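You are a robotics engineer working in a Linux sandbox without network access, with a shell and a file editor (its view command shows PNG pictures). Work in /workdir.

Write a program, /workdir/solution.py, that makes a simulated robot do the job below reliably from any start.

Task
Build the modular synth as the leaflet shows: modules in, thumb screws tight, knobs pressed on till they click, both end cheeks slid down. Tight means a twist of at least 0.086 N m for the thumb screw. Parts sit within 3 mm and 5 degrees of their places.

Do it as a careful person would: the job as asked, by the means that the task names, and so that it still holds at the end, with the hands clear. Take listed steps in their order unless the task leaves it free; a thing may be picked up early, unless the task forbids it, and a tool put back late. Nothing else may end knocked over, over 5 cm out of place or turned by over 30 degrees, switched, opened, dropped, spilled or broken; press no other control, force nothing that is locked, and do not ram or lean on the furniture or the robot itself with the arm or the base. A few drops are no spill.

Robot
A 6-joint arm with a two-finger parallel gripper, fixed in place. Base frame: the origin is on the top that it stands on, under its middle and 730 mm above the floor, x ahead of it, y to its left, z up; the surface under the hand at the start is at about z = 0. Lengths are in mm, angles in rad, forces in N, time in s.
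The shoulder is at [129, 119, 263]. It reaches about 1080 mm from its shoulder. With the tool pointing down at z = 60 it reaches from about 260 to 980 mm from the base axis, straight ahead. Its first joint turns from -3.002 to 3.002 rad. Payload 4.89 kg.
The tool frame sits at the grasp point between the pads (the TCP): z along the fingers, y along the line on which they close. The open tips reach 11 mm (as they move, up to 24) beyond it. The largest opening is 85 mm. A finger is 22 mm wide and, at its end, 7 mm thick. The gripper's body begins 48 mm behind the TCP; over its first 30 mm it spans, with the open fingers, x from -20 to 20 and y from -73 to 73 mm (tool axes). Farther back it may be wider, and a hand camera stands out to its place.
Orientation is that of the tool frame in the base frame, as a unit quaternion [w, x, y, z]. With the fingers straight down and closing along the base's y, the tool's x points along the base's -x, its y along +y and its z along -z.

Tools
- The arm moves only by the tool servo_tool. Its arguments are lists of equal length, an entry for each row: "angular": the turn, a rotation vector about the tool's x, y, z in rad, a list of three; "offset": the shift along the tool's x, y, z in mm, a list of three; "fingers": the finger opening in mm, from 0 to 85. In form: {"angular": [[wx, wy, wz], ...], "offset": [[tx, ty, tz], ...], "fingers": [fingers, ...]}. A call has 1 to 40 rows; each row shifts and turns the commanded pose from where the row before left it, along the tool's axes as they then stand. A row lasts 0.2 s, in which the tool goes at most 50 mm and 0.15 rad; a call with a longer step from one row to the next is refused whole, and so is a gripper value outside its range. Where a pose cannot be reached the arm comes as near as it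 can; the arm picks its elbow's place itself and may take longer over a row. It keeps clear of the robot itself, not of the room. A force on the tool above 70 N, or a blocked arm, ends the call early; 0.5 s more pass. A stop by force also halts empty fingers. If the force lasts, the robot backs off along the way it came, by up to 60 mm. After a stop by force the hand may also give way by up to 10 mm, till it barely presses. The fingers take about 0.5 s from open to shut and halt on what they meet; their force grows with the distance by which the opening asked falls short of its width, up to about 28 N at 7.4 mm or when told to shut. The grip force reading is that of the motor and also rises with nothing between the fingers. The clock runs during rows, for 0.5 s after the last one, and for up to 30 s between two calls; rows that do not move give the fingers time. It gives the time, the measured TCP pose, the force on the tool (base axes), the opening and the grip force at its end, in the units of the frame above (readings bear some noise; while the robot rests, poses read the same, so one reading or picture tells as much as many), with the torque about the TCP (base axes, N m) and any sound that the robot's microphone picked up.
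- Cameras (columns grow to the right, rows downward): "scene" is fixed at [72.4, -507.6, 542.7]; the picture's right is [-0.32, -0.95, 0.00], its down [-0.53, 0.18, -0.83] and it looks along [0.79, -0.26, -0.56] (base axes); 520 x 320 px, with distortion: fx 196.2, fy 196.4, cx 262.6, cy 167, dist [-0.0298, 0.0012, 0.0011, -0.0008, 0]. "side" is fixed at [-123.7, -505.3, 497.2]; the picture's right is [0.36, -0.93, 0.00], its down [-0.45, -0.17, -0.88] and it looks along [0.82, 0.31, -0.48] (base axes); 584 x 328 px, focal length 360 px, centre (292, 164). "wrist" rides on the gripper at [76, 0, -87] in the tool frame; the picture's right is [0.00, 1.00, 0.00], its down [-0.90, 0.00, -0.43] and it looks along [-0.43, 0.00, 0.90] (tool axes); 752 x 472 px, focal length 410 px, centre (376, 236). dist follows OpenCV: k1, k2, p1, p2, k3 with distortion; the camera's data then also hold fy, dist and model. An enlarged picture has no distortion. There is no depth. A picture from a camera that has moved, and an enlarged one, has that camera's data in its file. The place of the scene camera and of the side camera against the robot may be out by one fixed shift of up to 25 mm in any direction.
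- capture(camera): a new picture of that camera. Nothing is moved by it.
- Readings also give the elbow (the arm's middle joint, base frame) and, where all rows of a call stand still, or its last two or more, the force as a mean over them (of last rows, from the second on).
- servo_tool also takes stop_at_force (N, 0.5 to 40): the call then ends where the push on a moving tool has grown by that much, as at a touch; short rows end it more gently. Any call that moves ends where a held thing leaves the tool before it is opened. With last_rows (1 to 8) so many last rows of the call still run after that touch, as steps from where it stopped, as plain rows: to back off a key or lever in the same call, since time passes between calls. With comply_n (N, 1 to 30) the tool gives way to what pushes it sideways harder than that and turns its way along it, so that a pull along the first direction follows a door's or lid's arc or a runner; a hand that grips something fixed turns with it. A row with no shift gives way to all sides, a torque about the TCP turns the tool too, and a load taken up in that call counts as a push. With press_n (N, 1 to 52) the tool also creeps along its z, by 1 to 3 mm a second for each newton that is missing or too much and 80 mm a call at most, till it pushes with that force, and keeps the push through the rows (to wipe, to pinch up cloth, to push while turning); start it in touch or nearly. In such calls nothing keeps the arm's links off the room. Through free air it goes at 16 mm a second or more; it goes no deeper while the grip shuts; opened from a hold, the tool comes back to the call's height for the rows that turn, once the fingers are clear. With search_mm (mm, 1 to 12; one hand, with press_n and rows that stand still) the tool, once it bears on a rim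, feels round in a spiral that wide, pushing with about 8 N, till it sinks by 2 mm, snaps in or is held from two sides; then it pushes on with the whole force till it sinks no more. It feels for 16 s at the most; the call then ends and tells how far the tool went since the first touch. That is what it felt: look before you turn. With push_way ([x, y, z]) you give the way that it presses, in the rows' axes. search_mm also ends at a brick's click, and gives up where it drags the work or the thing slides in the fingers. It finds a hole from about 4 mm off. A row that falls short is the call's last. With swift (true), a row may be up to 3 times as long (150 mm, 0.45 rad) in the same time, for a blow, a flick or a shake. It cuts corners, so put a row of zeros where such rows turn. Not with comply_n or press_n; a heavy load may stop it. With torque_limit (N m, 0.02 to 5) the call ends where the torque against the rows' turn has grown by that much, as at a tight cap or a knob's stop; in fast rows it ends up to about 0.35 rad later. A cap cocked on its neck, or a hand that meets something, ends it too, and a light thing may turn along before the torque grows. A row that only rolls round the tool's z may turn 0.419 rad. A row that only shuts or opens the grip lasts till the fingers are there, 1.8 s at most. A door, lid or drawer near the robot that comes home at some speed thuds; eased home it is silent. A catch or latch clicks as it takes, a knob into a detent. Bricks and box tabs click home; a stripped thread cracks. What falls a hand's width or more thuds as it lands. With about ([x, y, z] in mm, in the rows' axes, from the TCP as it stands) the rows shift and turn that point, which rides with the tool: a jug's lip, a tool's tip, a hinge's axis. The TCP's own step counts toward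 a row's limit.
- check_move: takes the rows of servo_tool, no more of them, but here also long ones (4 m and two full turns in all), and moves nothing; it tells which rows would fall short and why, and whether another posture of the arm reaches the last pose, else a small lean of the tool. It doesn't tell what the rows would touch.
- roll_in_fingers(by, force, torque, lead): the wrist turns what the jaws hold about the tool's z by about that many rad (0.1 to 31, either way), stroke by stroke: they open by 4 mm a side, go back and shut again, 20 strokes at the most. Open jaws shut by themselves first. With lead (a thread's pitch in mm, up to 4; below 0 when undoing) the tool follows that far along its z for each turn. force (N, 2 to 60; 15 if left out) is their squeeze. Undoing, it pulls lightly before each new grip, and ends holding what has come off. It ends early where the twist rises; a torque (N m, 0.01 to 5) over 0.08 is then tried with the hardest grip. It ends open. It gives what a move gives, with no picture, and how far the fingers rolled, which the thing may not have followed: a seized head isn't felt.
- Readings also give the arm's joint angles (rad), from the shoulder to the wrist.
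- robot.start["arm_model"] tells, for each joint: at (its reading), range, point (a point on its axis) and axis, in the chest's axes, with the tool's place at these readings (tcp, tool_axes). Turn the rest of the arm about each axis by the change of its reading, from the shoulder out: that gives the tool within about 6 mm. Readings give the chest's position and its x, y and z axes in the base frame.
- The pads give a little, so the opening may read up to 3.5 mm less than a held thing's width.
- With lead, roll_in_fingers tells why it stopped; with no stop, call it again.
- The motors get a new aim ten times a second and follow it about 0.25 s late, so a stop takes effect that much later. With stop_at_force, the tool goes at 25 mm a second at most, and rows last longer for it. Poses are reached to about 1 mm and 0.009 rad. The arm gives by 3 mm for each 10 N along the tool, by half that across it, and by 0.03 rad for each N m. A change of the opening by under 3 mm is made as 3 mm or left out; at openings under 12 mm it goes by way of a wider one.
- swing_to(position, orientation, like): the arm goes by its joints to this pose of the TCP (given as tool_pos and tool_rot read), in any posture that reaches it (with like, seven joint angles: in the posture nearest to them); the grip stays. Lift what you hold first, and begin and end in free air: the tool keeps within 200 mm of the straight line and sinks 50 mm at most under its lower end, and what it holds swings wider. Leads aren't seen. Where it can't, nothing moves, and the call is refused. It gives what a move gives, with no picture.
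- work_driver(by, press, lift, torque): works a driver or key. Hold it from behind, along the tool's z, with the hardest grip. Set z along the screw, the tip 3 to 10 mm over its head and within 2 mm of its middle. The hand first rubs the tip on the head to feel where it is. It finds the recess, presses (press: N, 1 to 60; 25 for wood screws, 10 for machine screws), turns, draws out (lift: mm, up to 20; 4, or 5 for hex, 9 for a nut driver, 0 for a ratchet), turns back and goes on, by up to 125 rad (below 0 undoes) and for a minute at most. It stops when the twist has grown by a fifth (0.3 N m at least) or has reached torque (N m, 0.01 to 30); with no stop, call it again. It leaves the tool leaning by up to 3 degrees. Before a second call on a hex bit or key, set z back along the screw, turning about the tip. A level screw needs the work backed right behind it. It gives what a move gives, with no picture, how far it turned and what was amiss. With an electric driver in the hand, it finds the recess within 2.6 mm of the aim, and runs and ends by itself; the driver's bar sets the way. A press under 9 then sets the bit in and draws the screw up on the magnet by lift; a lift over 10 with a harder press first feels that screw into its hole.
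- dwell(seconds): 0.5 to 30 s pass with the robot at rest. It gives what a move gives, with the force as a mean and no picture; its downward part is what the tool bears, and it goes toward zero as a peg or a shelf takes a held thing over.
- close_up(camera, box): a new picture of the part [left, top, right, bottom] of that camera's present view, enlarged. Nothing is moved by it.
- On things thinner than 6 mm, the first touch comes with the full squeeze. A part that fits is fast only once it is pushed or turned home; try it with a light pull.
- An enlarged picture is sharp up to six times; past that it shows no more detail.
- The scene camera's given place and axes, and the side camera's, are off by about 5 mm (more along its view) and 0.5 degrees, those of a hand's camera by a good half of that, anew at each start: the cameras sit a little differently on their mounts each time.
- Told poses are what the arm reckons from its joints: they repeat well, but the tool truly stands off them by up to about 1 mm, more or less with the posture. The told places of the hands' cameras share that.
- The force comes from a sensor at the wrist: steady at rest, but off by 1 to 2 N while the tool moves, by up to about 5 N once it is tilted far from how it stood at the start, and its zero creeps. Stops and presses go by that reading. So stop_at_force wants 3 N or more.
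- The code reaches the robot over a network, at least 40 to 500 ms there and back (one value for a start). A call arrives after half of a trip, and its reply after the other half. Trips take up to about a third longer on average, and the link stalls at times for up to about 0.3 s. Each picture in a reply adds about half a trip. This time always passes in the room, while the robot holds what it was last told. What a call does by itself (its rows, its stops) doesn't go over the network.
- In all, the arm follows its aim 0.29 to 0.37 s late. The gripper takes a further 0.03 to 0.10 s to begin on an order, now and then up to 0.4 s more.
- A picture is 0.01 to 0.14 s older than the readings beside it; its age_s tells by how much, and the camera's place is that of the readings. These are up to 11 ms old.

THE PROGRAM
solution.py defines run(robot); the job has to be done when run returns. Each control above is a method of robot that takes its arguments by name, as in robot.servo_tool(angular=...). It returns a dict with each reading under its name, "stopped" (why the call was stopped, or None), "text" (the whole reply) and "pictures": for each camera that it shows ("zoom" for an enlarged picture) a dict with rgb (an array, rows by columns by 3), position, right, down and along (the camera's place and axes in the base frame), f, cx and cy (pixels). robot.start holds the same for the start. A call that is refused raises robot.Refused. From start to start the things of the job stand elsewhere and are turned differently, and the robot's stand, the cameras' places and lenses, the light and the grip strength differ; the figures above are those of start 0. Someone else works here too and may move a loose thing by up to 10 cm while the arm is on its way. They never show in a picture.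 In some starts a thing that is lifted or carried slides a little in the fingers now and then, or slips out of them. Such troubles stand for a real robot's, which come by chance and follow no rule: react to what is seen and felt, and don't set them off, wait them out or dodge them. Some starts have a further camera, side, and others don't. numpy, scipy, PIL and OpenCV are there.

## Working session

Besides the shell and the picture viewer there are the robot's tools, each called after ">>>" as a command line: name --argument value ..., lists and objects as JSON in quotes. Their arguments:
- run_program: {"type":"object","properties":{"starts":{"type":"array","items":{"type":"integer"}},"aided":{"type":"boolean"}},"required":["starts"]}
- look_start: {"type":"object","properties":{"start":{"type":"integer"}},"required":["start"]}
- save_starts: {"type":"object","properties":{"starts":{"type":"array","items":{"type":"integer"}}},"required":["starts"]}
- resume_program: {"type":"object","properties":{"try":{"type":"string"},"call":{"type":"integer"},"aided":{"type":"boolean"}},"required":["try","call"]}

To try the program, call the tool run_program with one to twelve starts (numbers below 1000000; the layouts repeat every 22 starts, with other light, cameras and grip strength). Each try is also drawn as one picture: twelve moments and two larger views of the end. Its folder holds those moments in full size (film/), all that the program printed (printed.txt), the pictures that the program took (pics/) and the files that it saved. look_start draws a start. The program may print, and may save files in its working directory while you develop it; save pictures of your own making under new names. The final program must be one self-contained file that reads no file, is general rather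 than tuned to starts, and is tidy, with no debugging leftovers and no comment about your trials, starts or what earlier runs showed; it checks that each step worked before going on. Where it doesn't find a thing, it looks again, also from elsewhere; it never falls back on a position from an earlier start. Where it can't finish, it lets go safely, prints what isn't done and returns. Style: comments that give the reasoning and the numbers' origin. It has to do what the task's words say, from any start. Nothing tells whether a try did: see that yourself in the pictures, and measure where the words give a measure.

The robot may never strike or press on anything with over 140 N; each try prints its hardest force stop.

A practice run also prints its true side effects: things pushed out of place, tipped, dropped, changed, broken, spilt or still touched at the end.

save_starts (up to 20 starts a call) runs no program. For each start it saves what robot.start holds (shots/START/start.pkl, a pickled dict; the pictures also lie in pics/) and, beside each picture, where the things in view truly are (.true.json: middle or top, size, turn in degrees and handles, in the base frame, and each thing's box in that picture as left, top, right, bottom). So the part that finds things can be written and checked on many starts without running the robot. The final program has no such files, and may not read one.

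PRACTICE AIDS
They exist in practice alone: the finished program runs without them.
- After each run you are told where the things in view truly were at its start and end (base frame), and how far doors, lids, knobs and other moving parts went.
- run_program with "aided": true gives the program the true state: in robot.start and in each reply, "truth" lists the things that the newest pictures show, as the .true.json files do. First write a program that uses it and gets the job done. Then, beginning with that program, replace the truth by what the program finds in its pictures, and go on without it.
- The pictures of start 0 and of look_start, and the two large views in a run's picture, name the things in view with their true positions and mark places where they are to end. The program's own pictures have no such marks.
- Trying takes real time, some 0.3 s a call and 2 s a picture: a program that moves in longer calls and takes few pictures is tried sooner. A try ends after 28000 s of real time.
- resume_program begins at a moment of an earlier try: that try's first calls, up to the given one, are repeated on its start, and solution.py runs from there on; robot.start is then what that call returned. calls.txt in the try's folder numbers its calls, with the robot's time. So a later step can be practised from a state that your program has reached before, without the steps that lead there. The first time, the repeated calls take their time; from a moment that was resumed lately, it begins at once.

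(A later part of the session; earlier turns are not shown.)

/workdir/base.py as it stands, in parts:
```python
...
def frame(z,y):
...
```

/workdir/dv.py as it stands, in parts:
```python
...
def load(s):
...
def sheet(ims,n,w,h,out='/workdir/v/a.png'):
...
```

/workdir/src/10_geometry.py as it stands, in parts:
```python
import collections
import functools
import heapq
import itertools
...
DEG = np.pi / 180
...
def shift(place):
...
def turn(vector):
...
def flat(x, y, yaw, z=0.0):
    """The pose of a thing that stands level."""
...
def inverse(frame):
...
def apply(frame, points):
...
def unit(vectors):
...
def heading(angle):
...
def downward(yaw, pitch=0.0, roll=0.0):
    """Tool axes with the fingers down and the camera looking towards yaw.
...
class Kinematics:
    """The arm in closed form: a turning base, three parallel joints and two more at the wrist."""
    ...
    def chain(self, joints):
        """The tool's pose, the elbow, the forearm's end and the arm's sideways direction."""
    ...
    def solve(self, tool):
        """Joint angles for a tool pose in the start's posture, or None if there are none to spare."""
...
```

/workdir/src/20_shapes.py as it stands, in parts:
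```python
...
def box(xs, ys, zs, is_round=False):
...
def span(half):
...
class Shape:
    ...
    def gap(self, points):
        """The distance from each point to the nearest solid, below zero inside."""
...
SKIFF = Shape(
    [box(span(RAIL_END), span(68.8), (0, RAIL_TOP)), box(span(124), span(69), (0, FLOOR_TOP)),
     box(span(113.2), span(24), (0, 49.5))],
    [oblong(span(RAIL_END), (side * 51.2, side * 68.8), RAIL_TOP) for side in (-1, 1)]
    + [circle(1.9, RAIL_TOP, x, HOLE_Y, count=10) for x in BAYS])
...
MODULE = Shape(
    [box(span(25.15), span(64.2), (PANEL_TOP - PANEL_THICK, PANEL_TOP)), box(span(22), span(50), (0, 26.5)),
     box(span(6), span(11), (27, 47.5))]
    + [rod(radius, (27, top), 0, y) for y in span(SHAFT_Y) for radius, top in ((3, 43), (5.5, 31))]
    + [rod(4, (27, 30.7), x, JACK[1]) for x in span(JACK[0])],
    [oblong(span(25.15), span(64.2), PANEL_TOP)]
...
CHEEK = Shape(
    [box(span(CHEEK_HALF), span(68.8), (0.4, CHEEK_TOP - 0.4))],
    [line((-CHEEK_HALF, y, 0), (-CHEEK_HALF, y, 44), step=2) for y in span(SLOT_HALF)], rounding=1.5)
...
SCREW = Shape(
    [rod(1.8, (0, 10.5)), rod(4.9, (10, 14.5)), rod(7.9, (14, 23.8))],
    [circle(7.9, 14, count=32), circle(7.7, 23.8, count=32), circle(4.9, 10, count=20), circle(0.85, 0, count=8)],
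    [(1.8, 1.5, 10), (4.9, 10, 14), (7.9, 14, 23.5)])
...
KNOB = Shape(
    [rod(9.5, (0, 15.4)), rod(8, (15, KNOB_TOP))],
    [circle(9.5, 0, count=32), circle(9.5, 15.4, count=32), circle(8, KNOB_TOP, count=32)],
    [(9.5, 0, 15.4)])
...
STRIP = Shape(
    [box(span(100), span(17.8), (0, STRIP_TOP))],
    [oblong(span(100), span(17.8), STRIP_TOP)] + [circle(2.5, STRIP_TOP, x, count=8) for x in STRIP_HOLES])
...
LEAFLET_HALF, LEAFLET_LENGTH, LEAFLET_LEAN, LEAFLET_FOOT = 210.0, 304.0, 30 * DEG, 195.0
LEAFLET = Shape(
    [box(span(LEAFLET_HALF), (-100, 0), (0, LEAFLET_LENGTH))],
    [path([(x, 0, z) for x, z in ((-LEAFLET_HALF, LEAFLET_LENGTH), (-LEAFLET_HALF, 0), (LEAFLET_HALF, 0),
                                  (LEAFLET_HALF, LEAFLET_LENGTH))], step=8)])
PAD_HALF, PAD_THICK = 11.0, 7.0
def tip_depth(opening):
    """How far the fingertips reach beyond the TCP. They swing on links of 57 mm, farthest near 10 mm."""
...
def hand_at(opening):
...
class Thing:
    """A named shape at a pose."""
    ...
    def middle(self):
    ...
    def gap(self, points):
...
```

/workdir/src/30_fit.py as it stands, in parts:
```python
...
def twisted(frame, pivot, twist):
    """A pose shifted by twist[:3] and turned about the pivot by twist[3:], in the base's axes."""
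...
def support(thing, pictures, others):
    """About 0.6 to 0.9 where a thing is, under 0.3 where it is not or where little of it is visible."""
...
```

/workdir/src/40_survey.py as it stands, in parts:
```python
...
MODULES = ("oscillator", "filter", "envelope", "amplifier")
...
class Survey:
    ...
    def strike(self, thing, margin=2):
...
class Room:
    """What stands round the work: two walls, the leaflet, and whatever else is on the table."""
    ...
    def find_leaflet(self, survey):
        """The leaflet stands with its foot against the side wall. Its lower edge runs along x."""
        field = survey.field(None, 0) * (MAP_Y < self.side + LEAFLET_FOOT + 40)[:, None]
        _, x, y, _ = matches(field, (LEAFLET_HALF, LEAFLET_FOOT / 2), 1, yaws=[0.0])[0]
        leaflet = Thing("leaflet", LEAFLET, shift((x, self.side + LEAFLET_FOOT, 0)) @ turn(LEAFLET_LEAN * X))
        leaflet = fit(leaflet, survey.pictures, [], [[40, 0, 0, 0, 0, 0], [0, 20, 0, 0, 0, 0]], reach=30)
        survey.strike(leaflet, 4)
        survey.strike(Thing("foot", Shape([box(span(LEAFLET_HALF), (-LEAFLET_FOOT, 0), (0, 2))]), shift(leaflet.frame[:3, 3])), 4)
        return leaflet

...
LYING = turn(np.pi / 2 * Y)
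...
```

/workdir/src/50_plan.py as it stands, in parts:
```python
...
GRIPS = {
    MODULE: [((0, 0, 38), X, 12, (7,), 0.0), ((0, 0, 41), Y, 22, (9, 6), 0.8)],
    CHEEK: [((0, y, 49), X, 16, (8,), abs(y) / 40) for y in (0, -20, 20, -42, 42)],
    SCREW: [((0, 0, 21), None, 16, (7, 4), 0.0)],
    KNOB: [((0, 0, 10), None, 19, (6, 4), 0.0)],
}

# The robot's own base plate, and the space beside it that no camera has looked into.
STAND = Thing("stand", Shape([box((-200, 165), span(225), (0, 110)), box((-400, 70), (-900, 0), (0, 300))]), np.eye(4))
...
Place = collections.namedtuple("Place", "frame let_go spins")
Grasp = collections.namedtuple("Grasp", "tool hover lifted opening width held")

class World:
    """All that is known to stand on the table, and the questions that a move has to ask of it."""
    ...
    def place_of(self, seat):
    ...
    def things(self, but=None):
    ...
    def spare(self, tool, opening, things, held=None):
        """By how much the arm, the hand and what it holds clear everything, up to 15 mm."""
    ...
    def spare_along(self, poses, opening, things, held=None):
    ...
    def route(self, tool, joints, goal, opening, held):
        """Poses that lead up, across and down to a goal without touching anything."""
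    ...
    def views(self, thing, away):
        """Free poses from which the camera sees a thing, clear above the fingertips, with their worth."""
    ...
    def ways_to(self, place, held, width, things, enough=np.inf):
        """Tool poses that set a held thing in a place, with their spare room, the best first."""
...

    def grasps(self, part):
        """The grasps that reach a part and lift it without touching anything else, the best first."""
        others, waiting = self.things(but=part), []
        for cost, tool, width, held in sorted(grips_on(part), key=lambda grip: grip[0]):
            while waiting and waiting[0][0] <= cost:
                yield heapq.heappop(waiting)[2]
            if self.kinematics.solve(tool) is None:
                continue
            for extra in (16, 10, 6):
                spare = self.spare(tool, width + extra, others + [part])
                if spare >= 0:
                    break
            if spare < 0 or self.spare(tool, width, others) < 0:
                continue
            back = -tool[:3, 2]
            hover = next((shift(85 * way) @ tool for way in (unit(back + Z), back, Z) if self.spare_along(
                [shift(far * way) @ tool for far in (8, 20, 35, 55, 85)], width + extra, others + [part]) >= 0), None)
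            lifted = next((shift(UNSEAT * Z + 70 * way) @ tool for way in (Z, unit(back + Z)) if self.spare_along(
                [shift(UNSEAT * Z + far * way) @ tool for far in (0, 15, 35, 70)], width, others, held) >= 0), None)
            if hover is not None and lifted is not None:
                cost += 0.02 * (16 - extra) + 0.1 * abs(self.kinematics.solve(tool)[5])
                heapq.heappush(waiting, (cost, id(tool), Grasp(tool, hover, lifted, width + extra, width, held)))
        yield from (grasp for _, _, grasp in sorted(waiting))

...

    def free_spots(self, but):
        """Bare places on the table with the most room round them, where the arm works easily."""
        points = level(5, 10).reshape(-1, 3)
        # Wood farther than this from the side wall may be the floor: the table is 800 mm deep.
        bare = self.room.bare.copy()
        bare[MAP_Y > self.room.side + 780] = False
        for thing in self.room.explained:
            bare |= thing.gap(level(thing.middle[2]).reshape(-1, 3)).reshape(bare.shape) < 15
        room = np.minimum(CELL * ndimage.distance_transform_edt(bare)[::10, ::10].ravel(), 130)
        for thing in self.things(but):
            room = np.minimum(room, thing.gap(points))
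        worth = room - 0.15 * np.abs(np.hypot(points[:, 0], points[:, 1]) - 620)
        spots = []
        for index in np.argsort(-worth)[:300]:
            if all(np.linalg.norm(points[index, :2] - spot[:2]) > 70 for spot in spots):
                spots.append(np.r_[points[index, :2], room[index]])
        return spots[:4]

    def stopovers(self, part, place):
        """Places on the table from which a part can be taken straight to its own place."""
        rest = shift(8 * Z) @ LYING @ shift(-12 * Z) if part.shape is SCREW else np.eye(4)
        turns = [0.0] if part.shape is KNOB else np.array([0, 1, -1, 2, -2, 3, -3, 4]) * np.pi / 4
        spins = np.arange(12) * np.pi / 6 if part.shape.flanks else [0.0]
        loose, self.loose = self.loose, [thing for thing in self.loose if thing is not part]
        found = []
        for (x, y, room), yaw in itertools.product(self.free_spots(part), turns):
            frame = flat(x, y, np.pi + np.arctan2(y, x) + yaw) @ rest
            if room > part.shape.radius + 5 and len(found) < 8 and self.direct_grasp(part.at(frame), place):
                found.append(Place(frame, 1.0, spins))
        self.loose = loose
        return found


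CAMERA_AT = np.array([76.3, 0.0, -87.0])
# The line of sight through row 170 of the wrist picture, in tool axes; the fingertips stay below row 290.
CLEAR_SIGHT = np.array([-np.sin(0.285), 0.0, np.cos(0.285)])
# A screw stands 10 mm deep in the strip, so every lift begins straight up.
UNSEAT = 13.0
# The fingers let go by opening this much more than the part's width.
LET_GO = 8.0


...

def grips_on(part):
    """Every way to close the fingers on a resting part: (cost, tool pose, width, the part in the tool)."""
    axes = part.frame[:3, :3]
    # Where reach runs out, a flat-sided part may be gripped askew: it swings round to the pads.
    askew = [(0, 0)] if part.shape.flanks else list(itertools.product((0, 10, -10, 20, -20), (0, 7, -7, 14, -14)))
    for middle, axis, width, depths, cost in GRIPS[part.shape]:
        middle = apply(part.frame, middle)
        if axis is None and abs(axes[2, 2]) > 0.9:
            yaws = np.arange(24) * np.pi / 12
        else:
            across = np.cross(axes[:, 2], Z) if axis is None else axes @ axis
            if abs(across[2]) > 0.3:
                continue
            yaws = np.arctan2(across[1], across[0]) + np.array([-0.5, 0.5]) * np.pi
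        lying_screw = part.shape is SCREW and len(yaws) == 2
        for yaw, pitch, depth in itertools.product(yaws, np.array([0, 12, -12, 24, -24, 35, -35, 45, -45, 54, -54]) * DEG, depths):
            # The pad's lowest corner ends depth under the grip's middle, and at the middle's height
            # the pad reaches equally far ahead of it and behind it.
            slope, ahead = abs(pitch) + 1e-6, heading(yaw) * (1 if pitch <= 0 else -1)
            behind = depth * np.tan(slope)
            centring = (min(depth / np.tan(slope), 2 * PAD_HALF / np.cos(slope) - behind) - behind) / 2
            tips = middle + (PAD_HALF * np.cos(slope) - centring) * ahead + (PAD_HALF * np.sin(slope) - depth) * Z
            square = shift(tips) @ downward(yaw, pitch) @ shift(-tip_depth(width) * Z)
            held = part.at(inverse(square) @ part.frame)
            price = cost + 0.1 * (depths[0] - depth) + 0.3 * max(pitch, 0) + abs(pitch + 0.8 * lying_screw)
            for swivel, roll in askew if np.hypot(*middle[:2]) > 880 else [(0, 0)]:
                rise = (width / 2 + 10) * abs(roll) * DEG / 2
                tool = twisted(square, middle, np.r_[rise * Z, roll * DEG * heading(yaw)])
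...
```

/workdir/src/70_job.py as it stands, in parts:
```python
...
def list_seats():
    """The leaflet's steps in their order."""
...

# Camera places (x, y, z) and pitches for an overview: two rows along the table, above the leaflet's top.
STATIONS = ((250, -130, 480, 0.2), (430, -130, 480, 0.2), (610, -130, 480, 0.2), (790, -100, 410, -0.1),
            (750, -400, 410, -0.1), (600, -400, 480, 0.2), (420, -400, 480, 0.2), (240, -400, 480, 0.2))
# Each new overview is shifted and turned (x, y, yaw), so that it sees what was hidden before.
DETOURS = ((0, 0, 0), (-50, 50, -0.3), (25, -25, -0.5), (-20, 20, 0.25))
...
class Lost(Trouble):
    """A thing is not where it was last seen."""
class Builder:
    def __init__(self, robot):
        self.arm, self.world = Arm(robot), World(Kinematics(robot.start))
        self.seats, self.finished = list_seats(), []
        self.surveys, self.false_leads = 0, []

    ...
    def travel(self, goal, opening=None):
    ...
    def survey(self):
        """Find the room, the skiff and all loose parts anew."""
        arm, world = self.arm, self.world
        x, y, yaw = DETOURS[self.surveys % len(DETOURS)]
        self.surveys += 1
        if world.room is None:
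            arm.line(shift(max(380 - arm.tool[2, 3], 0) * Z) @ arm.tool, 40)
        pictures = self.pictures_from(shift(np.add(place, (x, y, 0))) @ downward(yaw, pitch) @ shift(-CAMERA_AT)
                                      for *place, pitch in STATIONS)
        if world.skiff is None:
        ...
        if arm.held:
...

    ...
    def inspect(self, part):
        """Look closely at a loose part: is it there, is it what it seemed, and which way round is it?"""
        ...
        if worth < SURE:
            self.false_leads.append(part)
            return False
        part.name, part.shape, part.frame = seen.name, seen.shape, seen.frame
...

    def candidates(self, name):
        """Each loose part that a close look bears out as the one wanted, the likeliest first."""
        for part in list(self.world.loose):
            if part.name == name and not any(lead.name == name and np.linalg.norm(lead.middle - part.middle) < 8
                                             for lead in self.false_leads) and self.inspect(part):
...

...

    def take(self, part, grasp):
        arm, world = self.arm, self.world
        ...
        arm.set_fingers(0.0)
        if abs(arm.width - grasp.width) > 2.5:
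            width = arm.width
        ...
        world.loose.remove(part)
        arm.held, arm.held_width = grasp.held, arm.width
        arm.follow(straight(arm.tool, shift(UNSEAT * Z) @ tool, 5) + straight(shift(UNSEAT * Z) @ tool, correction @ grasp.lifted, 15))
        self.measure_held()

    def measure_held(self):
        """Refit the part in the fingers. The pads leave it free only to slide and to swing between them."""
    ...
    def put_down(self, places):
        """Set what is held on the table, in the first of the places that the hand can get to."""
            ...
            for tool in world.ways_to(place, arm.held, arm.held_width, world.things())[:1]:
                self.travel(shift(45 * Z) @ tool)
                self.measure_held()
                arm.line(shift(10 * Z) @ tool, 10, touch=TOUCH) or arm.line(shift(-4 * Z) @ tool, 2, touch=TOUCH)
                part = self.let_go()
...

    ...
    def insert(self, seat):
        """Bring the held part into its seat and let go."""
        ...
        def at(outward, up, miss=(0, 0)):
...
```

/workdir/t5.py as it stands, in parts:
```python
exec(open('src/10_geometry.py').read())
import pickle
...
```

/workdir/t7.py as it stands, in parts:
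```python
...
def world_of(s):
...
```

View /workdir/v/a.png

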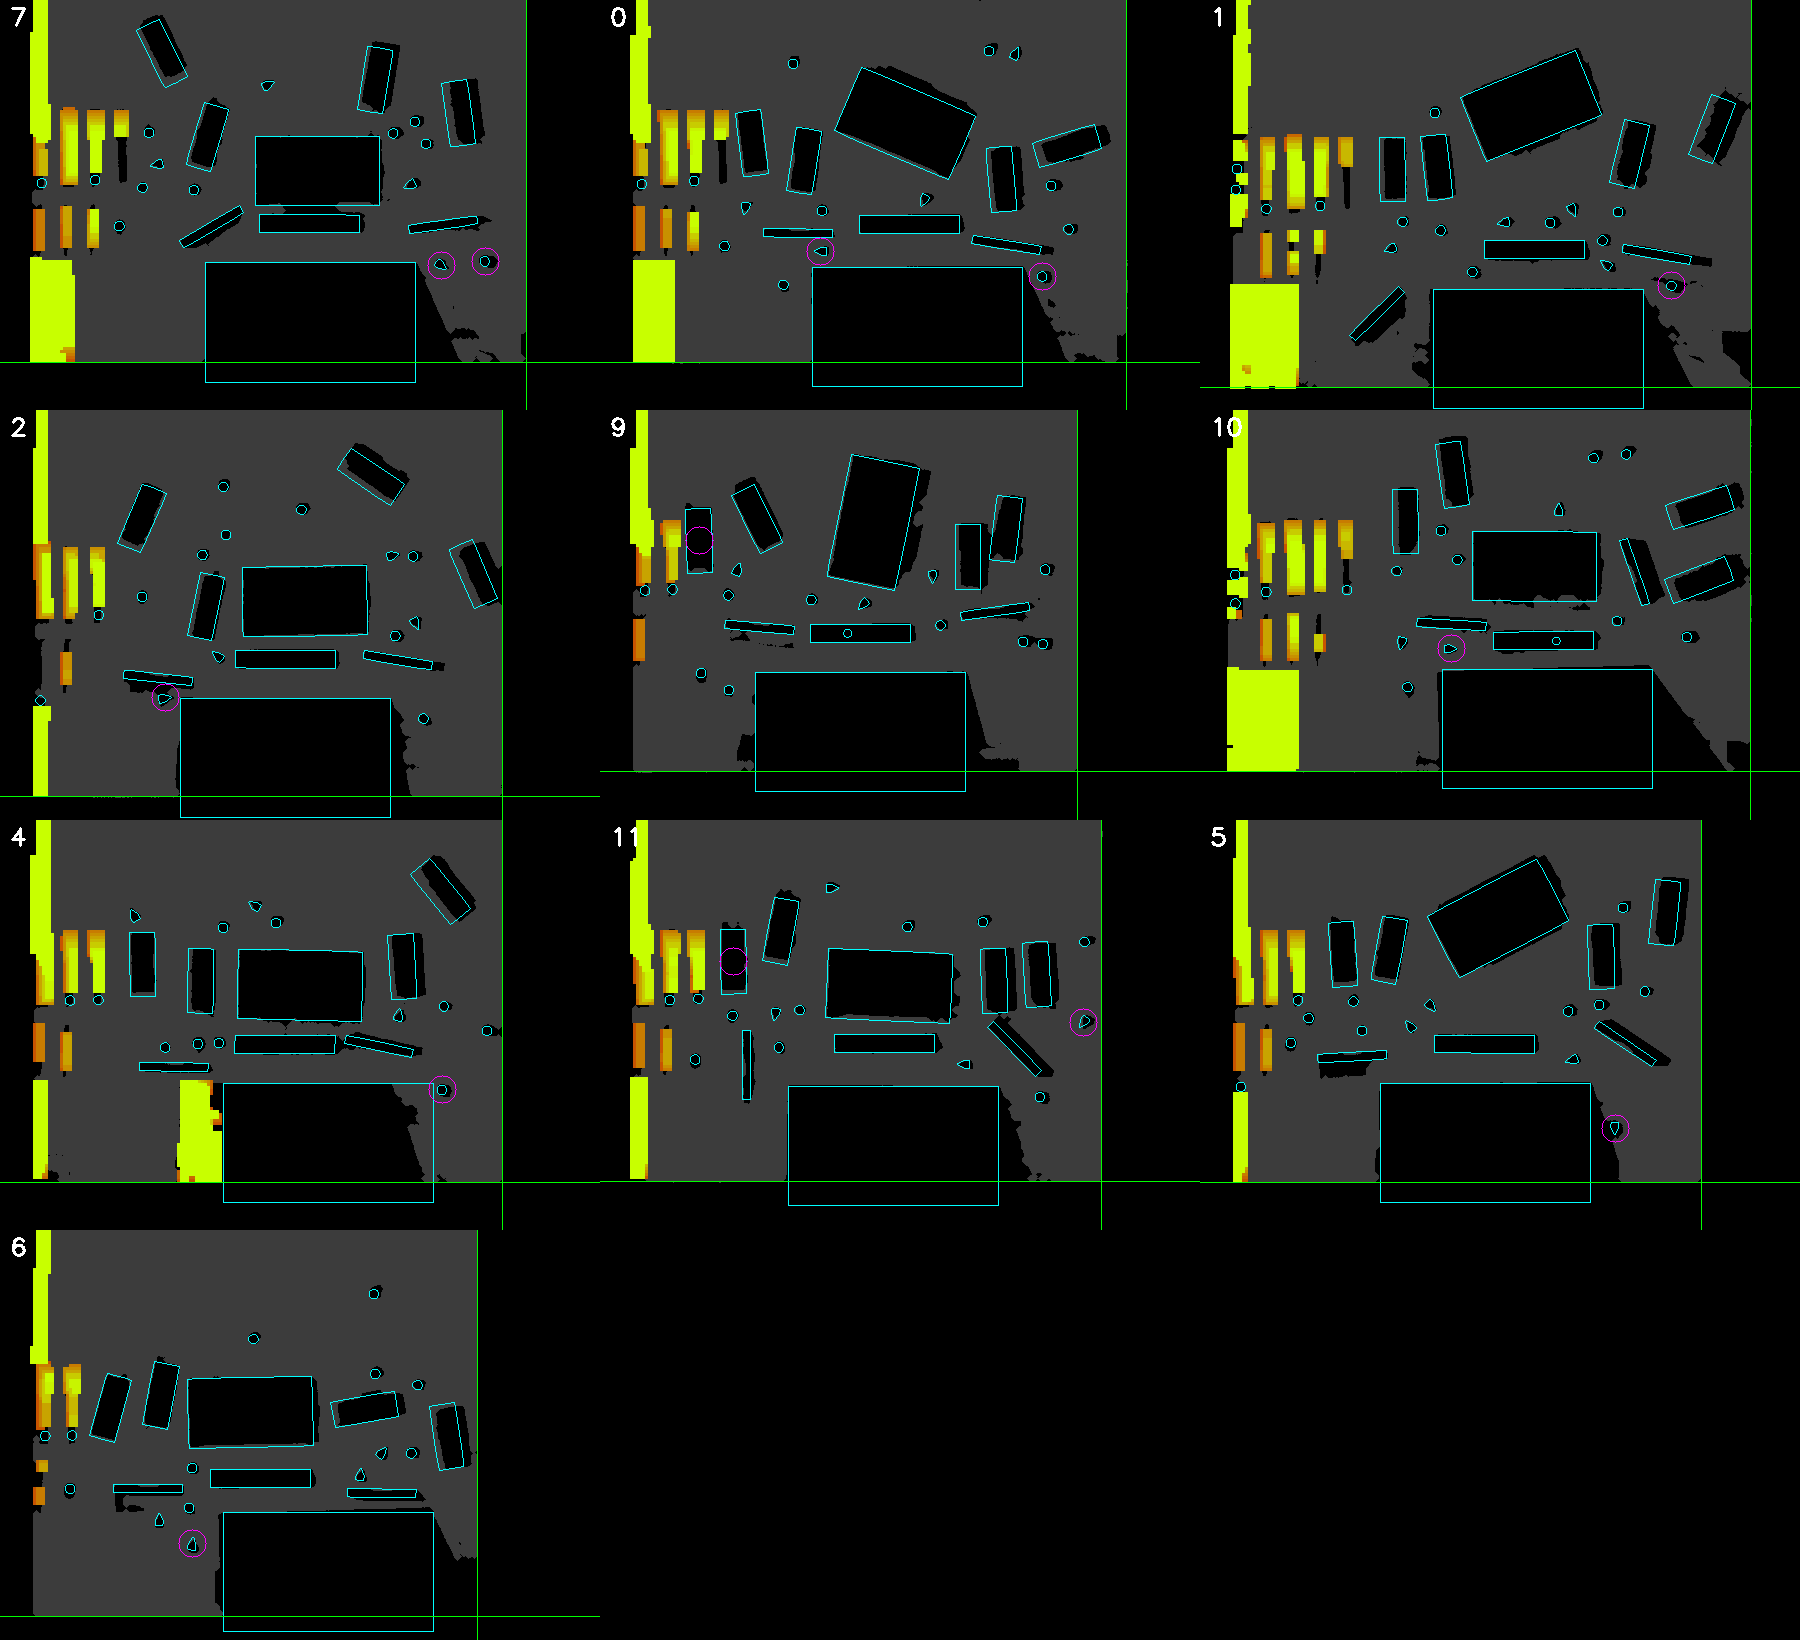

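```bash
cd /workdir && cat > t9.py <<'EOF'
from t7 import *
F={7:[(922,-451),(1010,-443)],0:[(925,-473)],1:[(983,-491)],2:[(370,-496)],10:[(542,-398)],11:[(1007,-325)],5:[(870,-537)],6:[(425,-548)]}
rng=np.random.default_rng(0)
for s,ms in F.items():
  W=world_of(s); W.loose=[p for p in W.loose if p.shape is not MODULE]
  for m in ms:
    part=min(W.loose,key=lambda p:np.linalg.norm(p.middle[:2]-m)); mid=apply(part.frame,(0,0,10 if part.shape is KNOB else 19))
    for nocheek in (0,1):
        oth=[t for t in W.things(but=part) if not(nocheek and t.shape is CHEEK)]; res=[]
        for i in range(5000):
            yaw=rng.uniform(-np.pi,np.pi); pitch=rng.uniform(-1.05,1.05); roll=rng.uniform(-.25,.25)
            R=downward(yaw,pitch,roll); w=30
            tool=shift(mid)@R@shift((rng.uniform(-6,6),0,-20)); P=apply(tool,hand_at(w).points); tool=shift((4.5-P[:,2].min())*Z)@tool
            if W.kinematics.solve(tool) is None: continue
            sp=W.spare(tool,w,oth)
            if sp>0: res.append((sp,yaw/DEG,pitch/DEG,roll/DEG,np.arcsin(abs(tool[:3,1]@part.frame[:3,2]))/DEG))
        res=np.array(res).reshape(-1,5)
        print(s,m,part.name,'nocheek',nocheek,'n',len(res),'minroll',[np.round(r) for r in res[np.argsort(abs(res[:,3]))][:2]], 'off-axis',np.round(np.percentile(res[:,4],[0,50,100])) if len(res) else '')
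EOF
timeout 550 python t9.py
```

```text
7 (922, -451) screw nocheek 0 n 144 minroll [array([  4., -81., -20.,   0.,  48.]), array([  1., -66., -17.,  -0.,  33.])] off-axis [22. 46. 74.]
7 (922, -451) screw nocheek 1 n 398 minroll [array([  4., -87., -45.,  -0.,  55.]), array([  3., 112.,  17.,  -0.,  36.])] off-axis [ 3. 42. 80.]
7 (1010, -443) red knob nocheek 0 n 1 minroll [array([  1., 120.,  35.,  14.,  12.])] off-axis [12. 12. 12.]
7 (1010, -443) red knob nocheek 1 n 35 minroll [array([  4., 159.,  34.,  -1.,   0.]), array([  4., -46., -39.,  -1.,   0.])] off-axis [ 0.  7. 12.]
0 (925, -473) blue knob nocheek 0 n 13 minroll [array([  1., -86., -29.,  -2.,   2.]), array([  0., -74., -28.,  -3.,   3.])] off-axis [ 2.  9. 14.]
0 (925, -473) blue knob nocheek 1 n 117 minroll [array([  4., 100.,  43.,   0.,   0.]), array([  3., -68., -41.,   0.,   0.])] off-axis [ 0.  6. 13.]
1 (983, -491) red knob nocheek 0 n 0 minroll [] off-axis 
1 (983, -491) red knob nocheek 1 n 57 minroll [array([  4., 133.,  42.,  -0.,   0.]), array([  1., -38., -45.,   0.,   0.])] off-axis [ 0.  6. 12.]
2 (370, -496) screw nocheek 0 n 125 minroll [array([  3., -85.,  -5.,   0.,  85.]), array([ 4., 88.,  8., -0., 78.])] off-axis [ 8. 70. 87.]
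2 (370, -496) screw nocheek 1 n 2008 minroll [array([  4., -84., -19.,  -0.,  86.]), array([  4., -73., -47.,  -0.,  83.])] off-axis [ 0. 43. 89.]
10 (542, -398) screw nocheek 0 n 383 minroll [array([   4., -110.,    4.,    0.,   69.]), array([ 4., 91.,  6.,  0., 90.])] off-axis [37. 70. 90.]
10 (542, -398) screw nocheek 1 n 2409 minroll [array([  4., -68.,  15.,  -0.,  69.]), array([  4., 172.,  44.,   0.,   9.])] off-axis [ 0. 42. 89.]
11 (1007, -325) screw nocheek 0 n 206 minroll [array([  4., -34., -43.,   0.,  89.]), array([  2., -12., -23.,  -0.,  69.])] off-axis [17. 64. 89.]
11 (1007, -325) screw nocheek 1 n 265 minroll [array([  4., -16., -36.,  -0.,  73.]), array([  4.,  22., -33.,  -0.,  35.])] off-axis [14. 58. 88.]
5 (870, -537) screw nocheek 0 n 0 minroll [] off-axis 
5 (870, -537) screw nocheek 1 n 0 minroll [] off-axis 
6 (425, -548) screw nocheek 0 n 1099 minroll [array([  4., -32., -10.,  -0.,  70.]), array([ 4., 14., -9.,  0., 65.])] off-axis [ 1. 63. 89.]
6 (425, -548) screw nocheek 1 n 1249 minroll [array([  4.,  15., -34.,  -0.,  64.]), array([  4., 139.,  51.,   0.,  61.])] off-axis [ 0. 61. 90.]
```

```bash
cd /workdir && cat > p.py <<'EOF'
from dv import *
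lens,log,seen=load(5)
ims=[log[4]['P'].rgb[...,::-1],log[3]['P'].rgb[...,::-1]]
st=pickle.load(open('shots/5/start.pkl','rb'))
print(st['pictures'].keys())
im=st['pictures']['scene']['rgb'][...,::-1]; ims.append(im)
st=pickle.load(open('shots/6/start.pkl','rb')); ims+= [p['rgb'][...,::-1] for k,p in st['pictures'].items() if k!='wrist'][:1]
sheet(ims,2,900,560)
print([ (t['name'],t['centre'],t['yaw']) for t in seen if 'screw' in t['name']])
d=pickle.load(open('data/world5.pkl','rb')); print(d['leaflet'][:3,3],d['far'],d['side'])
EOF
python p.py
```

```text
dict_keys(['scene', 'wrist', 'side'])
[('thumb screw', [783.0, -400.0, 8.0], 17.0), ('thumb screw', [459.0, -332.0, 8.0], -49.0), ('thumb screw', [503.0, -293.0, 8.0], 134.0), ('thumb screw', [871.0, -538.0, 8.0], 88.0)]
[ 610.26 -446.18    0.  ] 1042.0 -646.0
```

View /workdir/v/a.png

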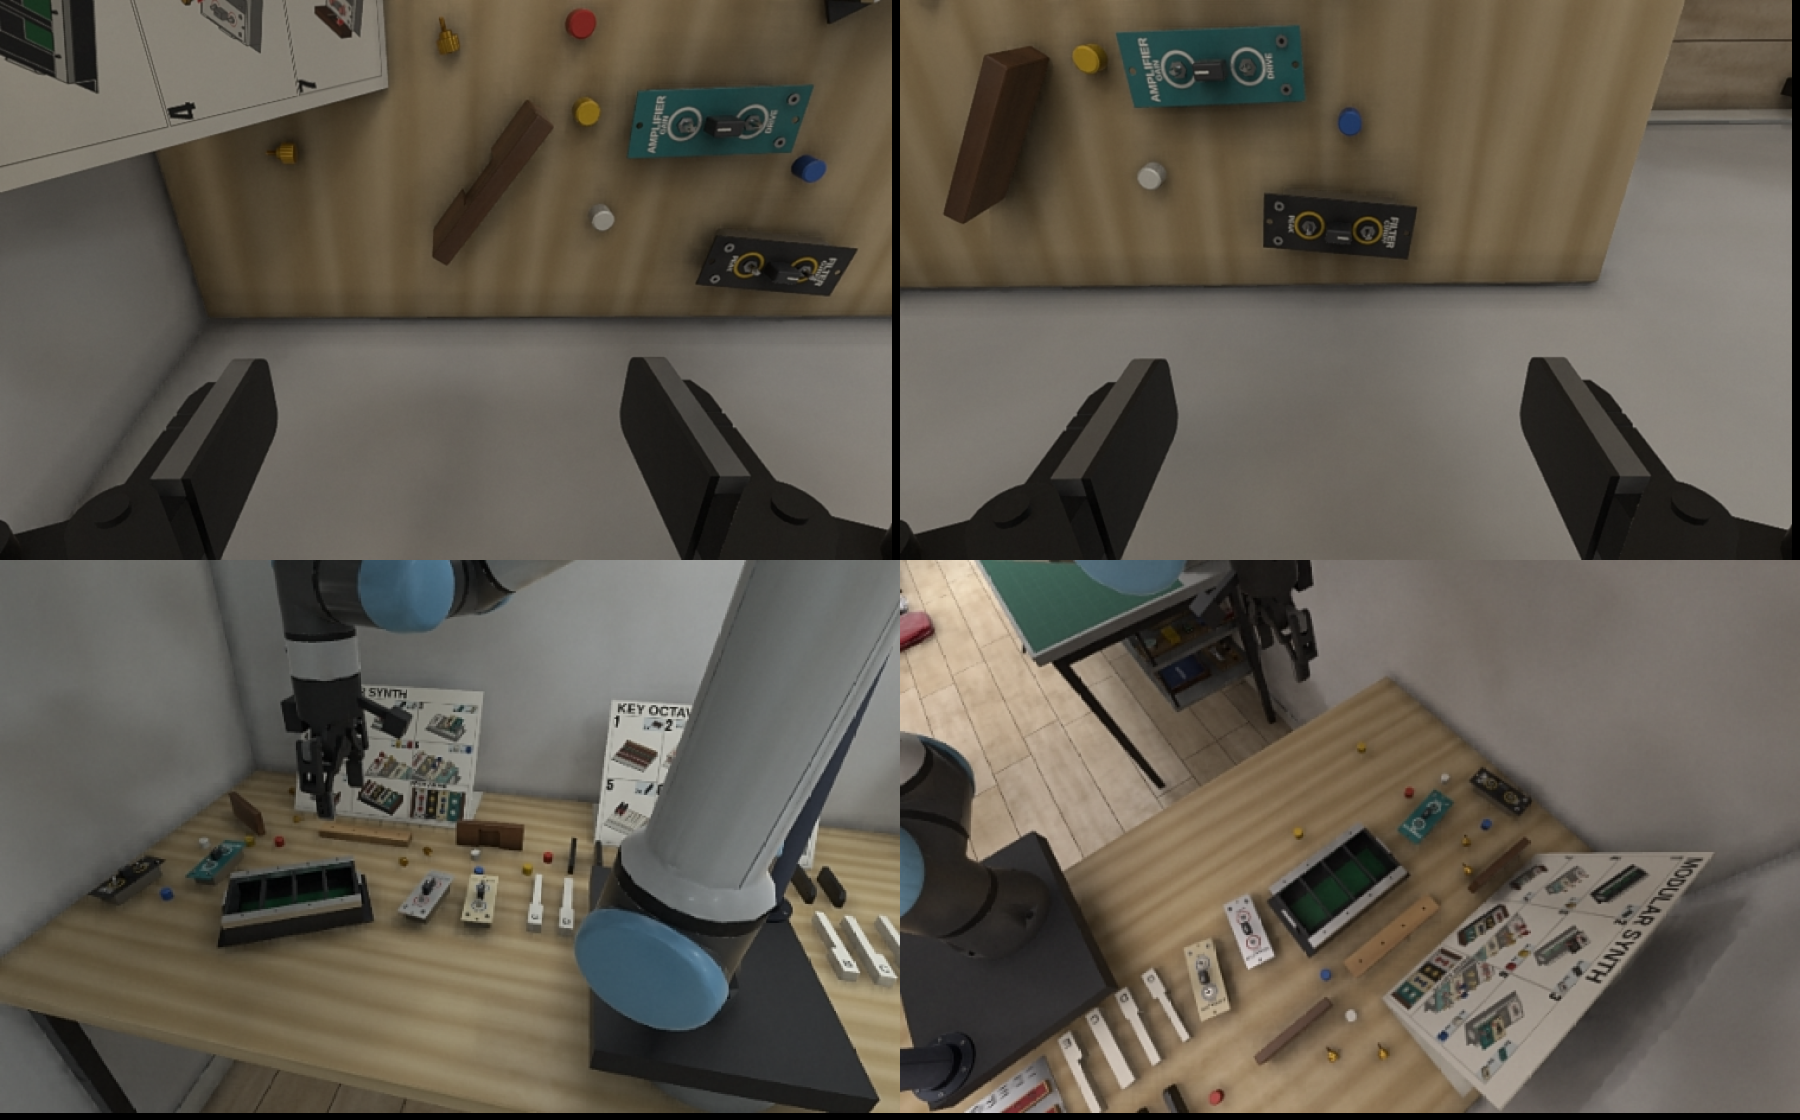

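```bash
cd /workdir && python - <<'EOF'
def sub(f,a,b,n=1):
    s=open(f).read(); assert a in s,(f,a); open(f,'w').write(s.replace(a,b,n))
def cut(f,a,b,new):
    s=open(f).read(); i=s.index(a); j=s.index(b,i) if b else len(s); open(f,'w').write(s[:i]+new+s[j:])
f='src/20_shapes.py'
sub(f,'[box(span(LEAFLET_HALF), (-100, 0), (0, LEAFLET_LENGTH))],','[box(span(LEAFLET_HALF), (-4, 0), (0, LEAFLET_LENGTH)), box(span(LEAFLET_HALF - 20), (-100, 0), (0, LEAFLET_LENGTH))],')
f='src/40_survey.py'
cut(f,'        leaflet = Thing("leaflet", LEAFLET, shift((x,','        survey.strike(leaflet, 4)','''        # The table behind it is in shadow and may pass for a part of it, so its edges decide.
        guesses = [Thing("leaflet", LEAFLET, shift((x + aside, self.side + LEAFLET_FOOT, 0)) @ turn(LEAFLET_LEAN * X))
                   for aside in (-70, 0, 70)]
        leaflet = max((fit(guess, survey.pictures, [], [[40, 0, 0, 0, 0, 0], [0, 20, 0, 0, 0, 0]], reach=30) for guess in guesses),
                      key=lambda fitted: support(fitted, survey.pictures, []))
''')
f='src/50_plan.py'
sub(f,'SCREW: [((0, 0, 21), None, 16, (7, 4), 0.0)],','SCREW: [((0, 0, 21), None, 16, (7, 4), 0.0), ((0, 0, 12), Z, 24, (7,), 1.0)],')
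sub(f,'Grasp = collections.namedtuple("Grasp", "tool hover lifted opening width held")','Grasp = collections.namedtuple("Grasp", "tool hover lifted opening width held askew")')
cut(f,'    def grasps(self, part):','    def free_spots','''    def grasps(self, part, askew):
        """The grasps that reach a part and lift it without touching anything else, the best first."""
        others, waiting = self.things(but=part), []
        for cost, tool, width, held in sorted(grips_on(part, askew), key=lambda grip: grip[0]):
            while waiting and waiting[0][0] <= cost:
                yield heapq.heappop(waiting)[2]
            if self.spare(tool, width + 6, others) < 0 or self.spare(tool, width, others) < 0:
                continue
            extra = next((extra for extra in (16, 10, 6) if self.spare(tool, width + extra, others + [part]) >= 0), None)
            if extra is None:
                continue
            back = -tool[:3, 2]
            hover = next((shift(85 * way) @ tool for way in (unit(back + Z), back, Z) if self.spare_along(
                [shift(far * way) @ tool for far in (8, 20, 35, 55, 85)], width + extra, others + [part]) >= 0), None)
            lifted = next((shift(UNSEAT * Z + 70 * way) @ tool for way in (Z, unit(back + Z), back) if self.spare_along(
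                [shift(UNSEAT * Z + far * way) @ tool for far in (0, 15, 35, 70)], width, others, held) >= 0), None)
            if hover is not None and lifted is not None:
                cost += 0.02 * (16 - extra) + 0.1 * abs(self.kinematics.solve(tool)[5])
                heapq.heappush(waiting, (cost, id(tool), Grasp(tool, hover, lifted, width + extra, width, held, askew)))
        yield from (grasp for _, _, grasp in sorted(waiting))

    def direct_grasp(self, part, place):
        things = self.things(but=part)
        return next((grasp for grasp in itertools.islice(self.grasps(part, False), 40)
                     if self.ways_to(place, grasp.held, grasp.width, things, enough=1)), None)

    def any_grasps(self, part):
        return itertools.chain(self.grasps(part, False), self.grasps(part, True))

    @contextlib.contextmanager
    def without(self, part):
        loose, self.loose = self.loose, [thing for thing in self.loose if thing is not part]
        yield
        self.loose = loose

    def blockers(self, part):
        """The loose parts nearby without which the hand could get at a part."""
        found = []
        for other in self.loose:
            if other is not part and other.name != "clutter" and other.gap(part.middle[None])[0] < 170:
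                with self.without(other):
                    found += [other] * (next(self.any_grasps(part), None) is not None)
        return found

''')
cut(f,'    def stopovers(','CAMERA_AT =','''    def stopovers(self, part, place):
        """Places on the table from which a part can be taken straight to its own place."""
        rest = shift(8 * Z) @ LYING @ shift(-12 * Z) if part.shape is SCREW else np.eye(4)
        turns = [0.0] if part.shape is KNOB else np.array([0, 1, -1, 2, -2, 3, -3, 4]) * np.pi / 4
        spins = np.arange(12) * np.pi / 6 if part.shape.flanks else [0.0]
        for (x, y, room), yaw in itertools.product(self.free_spots(part), turns):
            frame = flat(x, y, np.pi + np.arctan2(y, x) + yaw) @ rest
            with self.without(part):
                good = room > part.shape.radius + 5 and self.direct_grasp(part.at(frame), place)
            if good:
                yield Place(frame, 1.0, spins)

    def relay(self, part, place):
        """A grasp and a stopover by way of which a part can get to its place, or None."""
        grasps, things = list(itertools.islice(self.any_grasps(part), 12)), self.things(but=part)
        for stopover in self.stopovers(part, place) if grasps else ():
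            for grasp in grasps:
                if self.ways_to(stopover, grasp.held, grasp.width, things, enough=1):
                    return grasp, stopover
        return None


''')
cut(f,'def grips_on(part):',None,'''def grips_on(part, askew):
    """Every way to close the fingers on a resting part: (cost, tool pose, width, the part in the tool).

    Where room or reach runs out, a grip may be askew. The part then swings round to the pads, or
    at least is held well enough to be set down in a better place.
    """
    axes, is_round = part.frame[:3, :3], bool(part.shape.flanks)
    upright = abs(axes[2, 2]) > 0.9
    swivels = (0,) if is_round and upright else (0, 15, -15, 30, -30) if is_round else (0, 10, -10, 20, -20)
    slants = list(itertools.product(swivels, (0, 7, -7, 14, -14)))[1:] if askew else [(0, 0)]
    for middle, axis, width, depths, cost in GRIPS[part.shape]:
        middle = apply(part.frame, middle)
        if axis is None and upright:
            yaws = np.arange(24) * np.pi / 12
        else:
            across = np.cross(axes[:, 2], Z) if axis is None else axes @ axis
            if abs(across[2]) > 0.3:
                continue
            yaws = np.arctan2(across[1], across[0]) + np.array([-0.5, 0.5]) * np.pi
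        for yaw, pitch, depth in itertools.product(yaws, PITCHES, depths[:1] if askew else depths):
            # The pad's lowest corner ends depth under the grip's middle, and at the middle's height
            # the pad reaches equally far ahead of it and behind it.
            slope, ahead = abs(pitch) + 1e-6, heading(yaw) * (1 if pitch <= 0 else -1)
            behind = depth * np.tan(slope)
            centring = (min(depth / np.tan(slope), 2 * PAD_HALF / np.cos(slope) - behind) - behind) / 2
            tips = middle + (PAD_HALF * np.cos(slope) - centring) * ahead + (PAD_HALF * np.sin(slope) - depth) * Z
            square = shift(tips) @ downward(yaw, pitch) @ shift(-tip_depth(width) * Z)
            held = part.at(inverse(square) @ part.frame)
            # A screw is best taken at 45 degrees: a quarter turn then stands it up, at 45 degrees again.
            price = cost + 0.1 * (depths[0] - depth) + 0.3 * max(pitch, 0) + abs(pitch + 0.8 * (part.shape is SCREW and not upright))
            for swivel, roll in slants:
                # The lower finger has to stay off the table.
                rise = (width / 2 + 11) * np.sin(abs(roll) * DEG) * (1 if is_round else 0.5)
                tool = twisted(square, middle, np.r_[rise * Z, roll * DEG * heading(yaw)])
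                tool = twisted(tool, middle, np.r_[0, 0, 0, swivel * DEG * Z])
                yield price + (abs(swivel) + 3 * abs(roll)) / 15, tool, width, held
''')
sub(f,'''# The robot's own base plate''','''PITCHES = np.array([0, 12, -12, 24, -24, 35, -35, 45, -45, 54, -54]) * DEG

# The robot's own base plate''')
sub('src/10_geometry.py','import functools\n','import contextlib\nimport functools\n')
f='src/70_job.py'
cut(f,'# Camera places (x, y, z) and pitches','# Each new overview','''# Camera places (x, y, z, yaw, pitch) for an overview: two rows along the table, above the leaflet's
# top, and two views across it.
STATIONS = ((250, -130, 480, 0, 0.2), (430, -130, 480, 0, 0.2), (610, -130, 480, 0, 0.2), (790, -100, 410, 0, -0.1),
            (830, -200, 400, -1.3, 0), (750, -400, 410, 0, -0.1), (600, -400, 480, 0, 0.2), (420, -400, 480, 0, 0.2),
            (240, -400, 480, 0, 0.2), (400, -130, 480, -1.8, 0.1))
''')
sub(f,'''        x, y, yaw = DETOURS[''','''        x, y, aside = DETOURS[''')
sub(f,'''downward(yaw, pitch) @ shift(-CAMERA_AT)
                                      for *place, pitch in STATIONS)''','''downward(yaw + aside, pitch) @ shift(-CAMERA_AT)
                                      for *place, yaw, pitch in STATIONS)''')
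sub(f,'self.surveys, self.false_leads = 0, []','self.surveys = 0')
sub(f,'''            self.false_leads.append(part)
''','''            part.name = "clutter"
''')
cut(f,'            if part.name == name and not any(','    def take(','''            if part.name == name and self.inspect(part):
                yield part

    # ---- picking up and putting down ----

    def fetch(self, seat):
        """End up holding a part for the seat, in a grasp that can put it there."""
        place = self.world.place_of(seat)
        # At worst another part is moved out of the way, and this one is set down twice.
        for _ in range(4):
            blocked = []
            for part in self.candidates(seat.name):
                grasp = self.world.direct_grasp(part, place)
                if grasp:
                    return self.take(part, grasp)
                if self.bring_nearer(part):
                    break
                blocked.append(part)
            else:
                if not any(self.inspect(other) and self.bring_nearer(other) for part in blocked for other in self.world.blockers(part)):
                    break
        raise Lost(f"no {seat.name} was found that the hand can get at")

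    def bring_nearer(self, part):
        """Move a part to a free place from which it can be taken to its seat. False if there is no way."""
        seat = next((seat for seat in self.seats if seat.name == part.name and seat not in self.world.filled), None)
        plan = seat and self.world.relay(part, self.world.place_of(seat))
        if plan:
            self.take(part, plan[0])
            self.put_down([plan[1]])
        return bool(plan)

''')
sub(f,'if abs(arm.width - grasp.width) > 2.5:','if abs(arm.width - grasp.width) > (9 if grasp.askew else 2.5):')
sub(f,'''correction @ grasp.lifted, 15))
        self.measure_held()
''','''correction @ grasp.lifted, 15))
        if not grasp.askew:
            self.measure_held()
''')
sub(f,'arm.held, arm.held_width = grasp.held, arm.width','arm.held, arm.held_width = grasp.held, min(arm.width, grasp.width)')
sub(f,'''                self.travel(shift(45 * Z) @ tool)
                self.measure_held()
''','''                self.travel(shift(30 * Z) @ tool)
''')
EOF
cat > t7.py <<'EOF'
# planner test on stored worlds
from dv import *
SH=lambda n: MODULE if n in MODULES else CHEEK if n=='cheek' else SCREW if n=='screw' else KNOB
def world_of(s):
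    d=pickle.load(open(f'data/world{s}.pkl','rb')); st=pickle.load(open(f'shots/{s}/start.pkl','rb'))
    W=World(Kinematics(st)); R=Room.__new__(Room); R.far,R.side,R.bare,R.heights=d['far'],d['side'],d['bare'],d['heights']; R.leaflet=Thing('leaflet',LEAFLET,d['leaflet'])
    R.heights[95:]=np.minimum(R.heights[95:],0); R.heights[65:,8:]=np.minimum(R.heights[65:,8:],50)
    W.room=R; W.skiff=Thing('skiff',SKIFF,d['skiff']); W.strip=Thing('strip',STRIP,d['strip']); W.loose=[Thing(n,SH(n),f) for n,f in d['parts']]
    R.explained=W.loose+[W.skiff,W.strip]; return W
if __name__=='__main__':
  for s in map(int,sys.argv[1:]):
    W=world_of(s); out=[]; T0=time.time(); seats=list_seats(); home=shift((550,-180,330))@downward(0)
    def desc(g):
        t=f'{np.degrees(np.arccos(min(1,-g.tool[2,2]))):.0f}'+'a'*g.askew+'e'*(g.width==24)
        try: W.route(home,W.kinematics.solve(home),g.hover,g.opening,None); W.route(g.lifted,W.kinematics.solve(g.lifted),home,g.width,g.held)
        except Trouble as e: t+='NOROUTE'
        return t
    def nearer(p):
        st=next(x for x in seats if x.name==p.name and x not in W.filled); plan=W.relay(p,W.place_of(st))
        if plan:
            W.loose.remove(p); t=desc(plan[0]); W.loose.insert(0,p); p.frame=plan[1].frame; return t+'>'
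    for seat in seats:
        t0=time.time(); part=next((p for p in W.loose if p.name==seat.name),None)
        if part is None: out.append(seat.name[:3]+':none'); W.filled.append(seat); continue
        place=W.place_of(seat); tag=''
        if not any(list(W.views(part,a)) for a in (250,330,420)): tag+='NOVIEW'
        for k in range(4):
            g=W.direct_grasp(part,place)
            if g: W.loose.remove(part); tag+=desc(g); break
            t=nearer(part)
            if not t:
                for o in W.blockers(part):
                    t=nearer(o)
                    if t: t=f'[{o.name} {t}]'; break
            if not t: tag+=f'FAIL{np.round(part.middle[:2])}'; W.loose.remove(part); break
            tag+=t
        W.filled.append(seat); out.append(f'{seat.name[:3]}:{tag}'+(f'({time.time()-t0:.0f}s)' if time.time()-t0>4 else ''))
    print(s,' '.join(out),round(time.time()-T0),flush=True)
EOF
python t6.py 4;  (timeout 550 python t7.py 0 1 2 3 4 5 6 & timeout 550 python t7.py 7 8 9 10 11 12; wait)
```

```text
4 20 miss [] false [(6, 'white knob'), (18, 'white knob'), (19, 'white knob')] True 11
7 osc:0 fil:0 env:0 amp:0 scr:24a>35(6s) scr:45 scr:45 scr:12>45(5s) red:0 red:37a>0(5s) yel:0 yel:0 blu:0 blu:0 whi:0 whi:0 che:12 che:0 21
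0 osc:0 fil:12 env:0 amp:0 scr:45 scr:0e>35(7s) scr:24>35(7s) scr:45 red:0 red:12 yel:0 yel:0 blu:0 blu:25a>0(6s) whi:24 whi:0 che:0 che:0 24
8 osc:0 fil:12 env:0 amp:0 scr:24>45(6s) scr:45 scr:35>45(6s) scr:35>45(6s) red:0 red:35 yel:0 yel:0 blu:0 blu:0 whi:0 whi:0 che:0 che:0 22
1 osc:0 fil:37a>0(7s) env:0 amp:0 scr:45 scr:35 scr:35>54(8s) scr:45 red:0 red:[cheek 24>]45(8s) yel:0 yel:0 blu:0 blu:0 whi:0 whi:0 che:0 che:0 29
9 osc:0 fil:0 env:12 amp:0 scr:0 scr:35 scr:12>45(6s) scr:12>45(5s) red:0 red:12 yel:0 yel:0 blu:12 blu:0 whi:0 whi:0 che:0 che:0 18
2 osc:0 fil:54 env:0 amp:0 scr:0ae>35(7s) scr:35 scr:35 scr:45 red:0 red:0 yel:0 yel:0 blu:0 blu:0 whi:35 whi:0 che:0 che:0 14
10 osc:0 fil:24 env:0 amp:35 scr:0 scr:24>45(6s) scr:24>45(6s) scr:12e>45(6s) red:0 red:0 yel:0 yel:35 blu:0 blu:0 whi:0 whi:0 che:0 che:0 22
3 osc:0 fil:24 env:0 amp:0 scr:35 scr:35 scr:12>45(7s) scr:12>45(7s) red:0 red:0 yel:0 yel:35 blu:12 blu:0 whi:45 whi:0 che:35a>0(6s) che:0 23
11 osc:0 fil:0 env:0 amp:0 scr:45 scr:24>45(7s) scr:45 scr:45e>45(5s) red:0 red:0 yel:0 yel:0 blu:24 blu:0 whi:0 whi:24 che:0 che:0 17
4 osc:0 fil:0 env:0 amp:0 scr:35 scr:35 scr:24>45(6s) scr:37a>45(6s) red:0 red:0 yel:24 yel:0 blu:24 blu:0 whi:0 whi:0 che:0 che:0 17
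12 osc:0 fil:0 env:0 amp:0 scr:12>45(5s) scr:45 scr:45 scr:35 red:0 red:0 yel:0 yel:0 blu:12 blu:0 whi:24 whi:0 che:0 che:0 10
5 osc:0 fil:12a>0 env:0 amp:0 scr:45 scr:35 scr:24>35(4s) scr:FAIL[ 870. -537.] red:0 red:0 yel:0 yel:0 blu:0 blu:0 whi:0 whi:0 che:0 che:0 13
6 osc:0 fil:54a>0 env:0 amp:0 scr:24>45 scr:45e>45 scr:24>45 scr:24>45(4s) red:0 red:0 yel:0 yel:0 blu:0 blu:0 whi:0 whi:0 che:0 che:0 24
```

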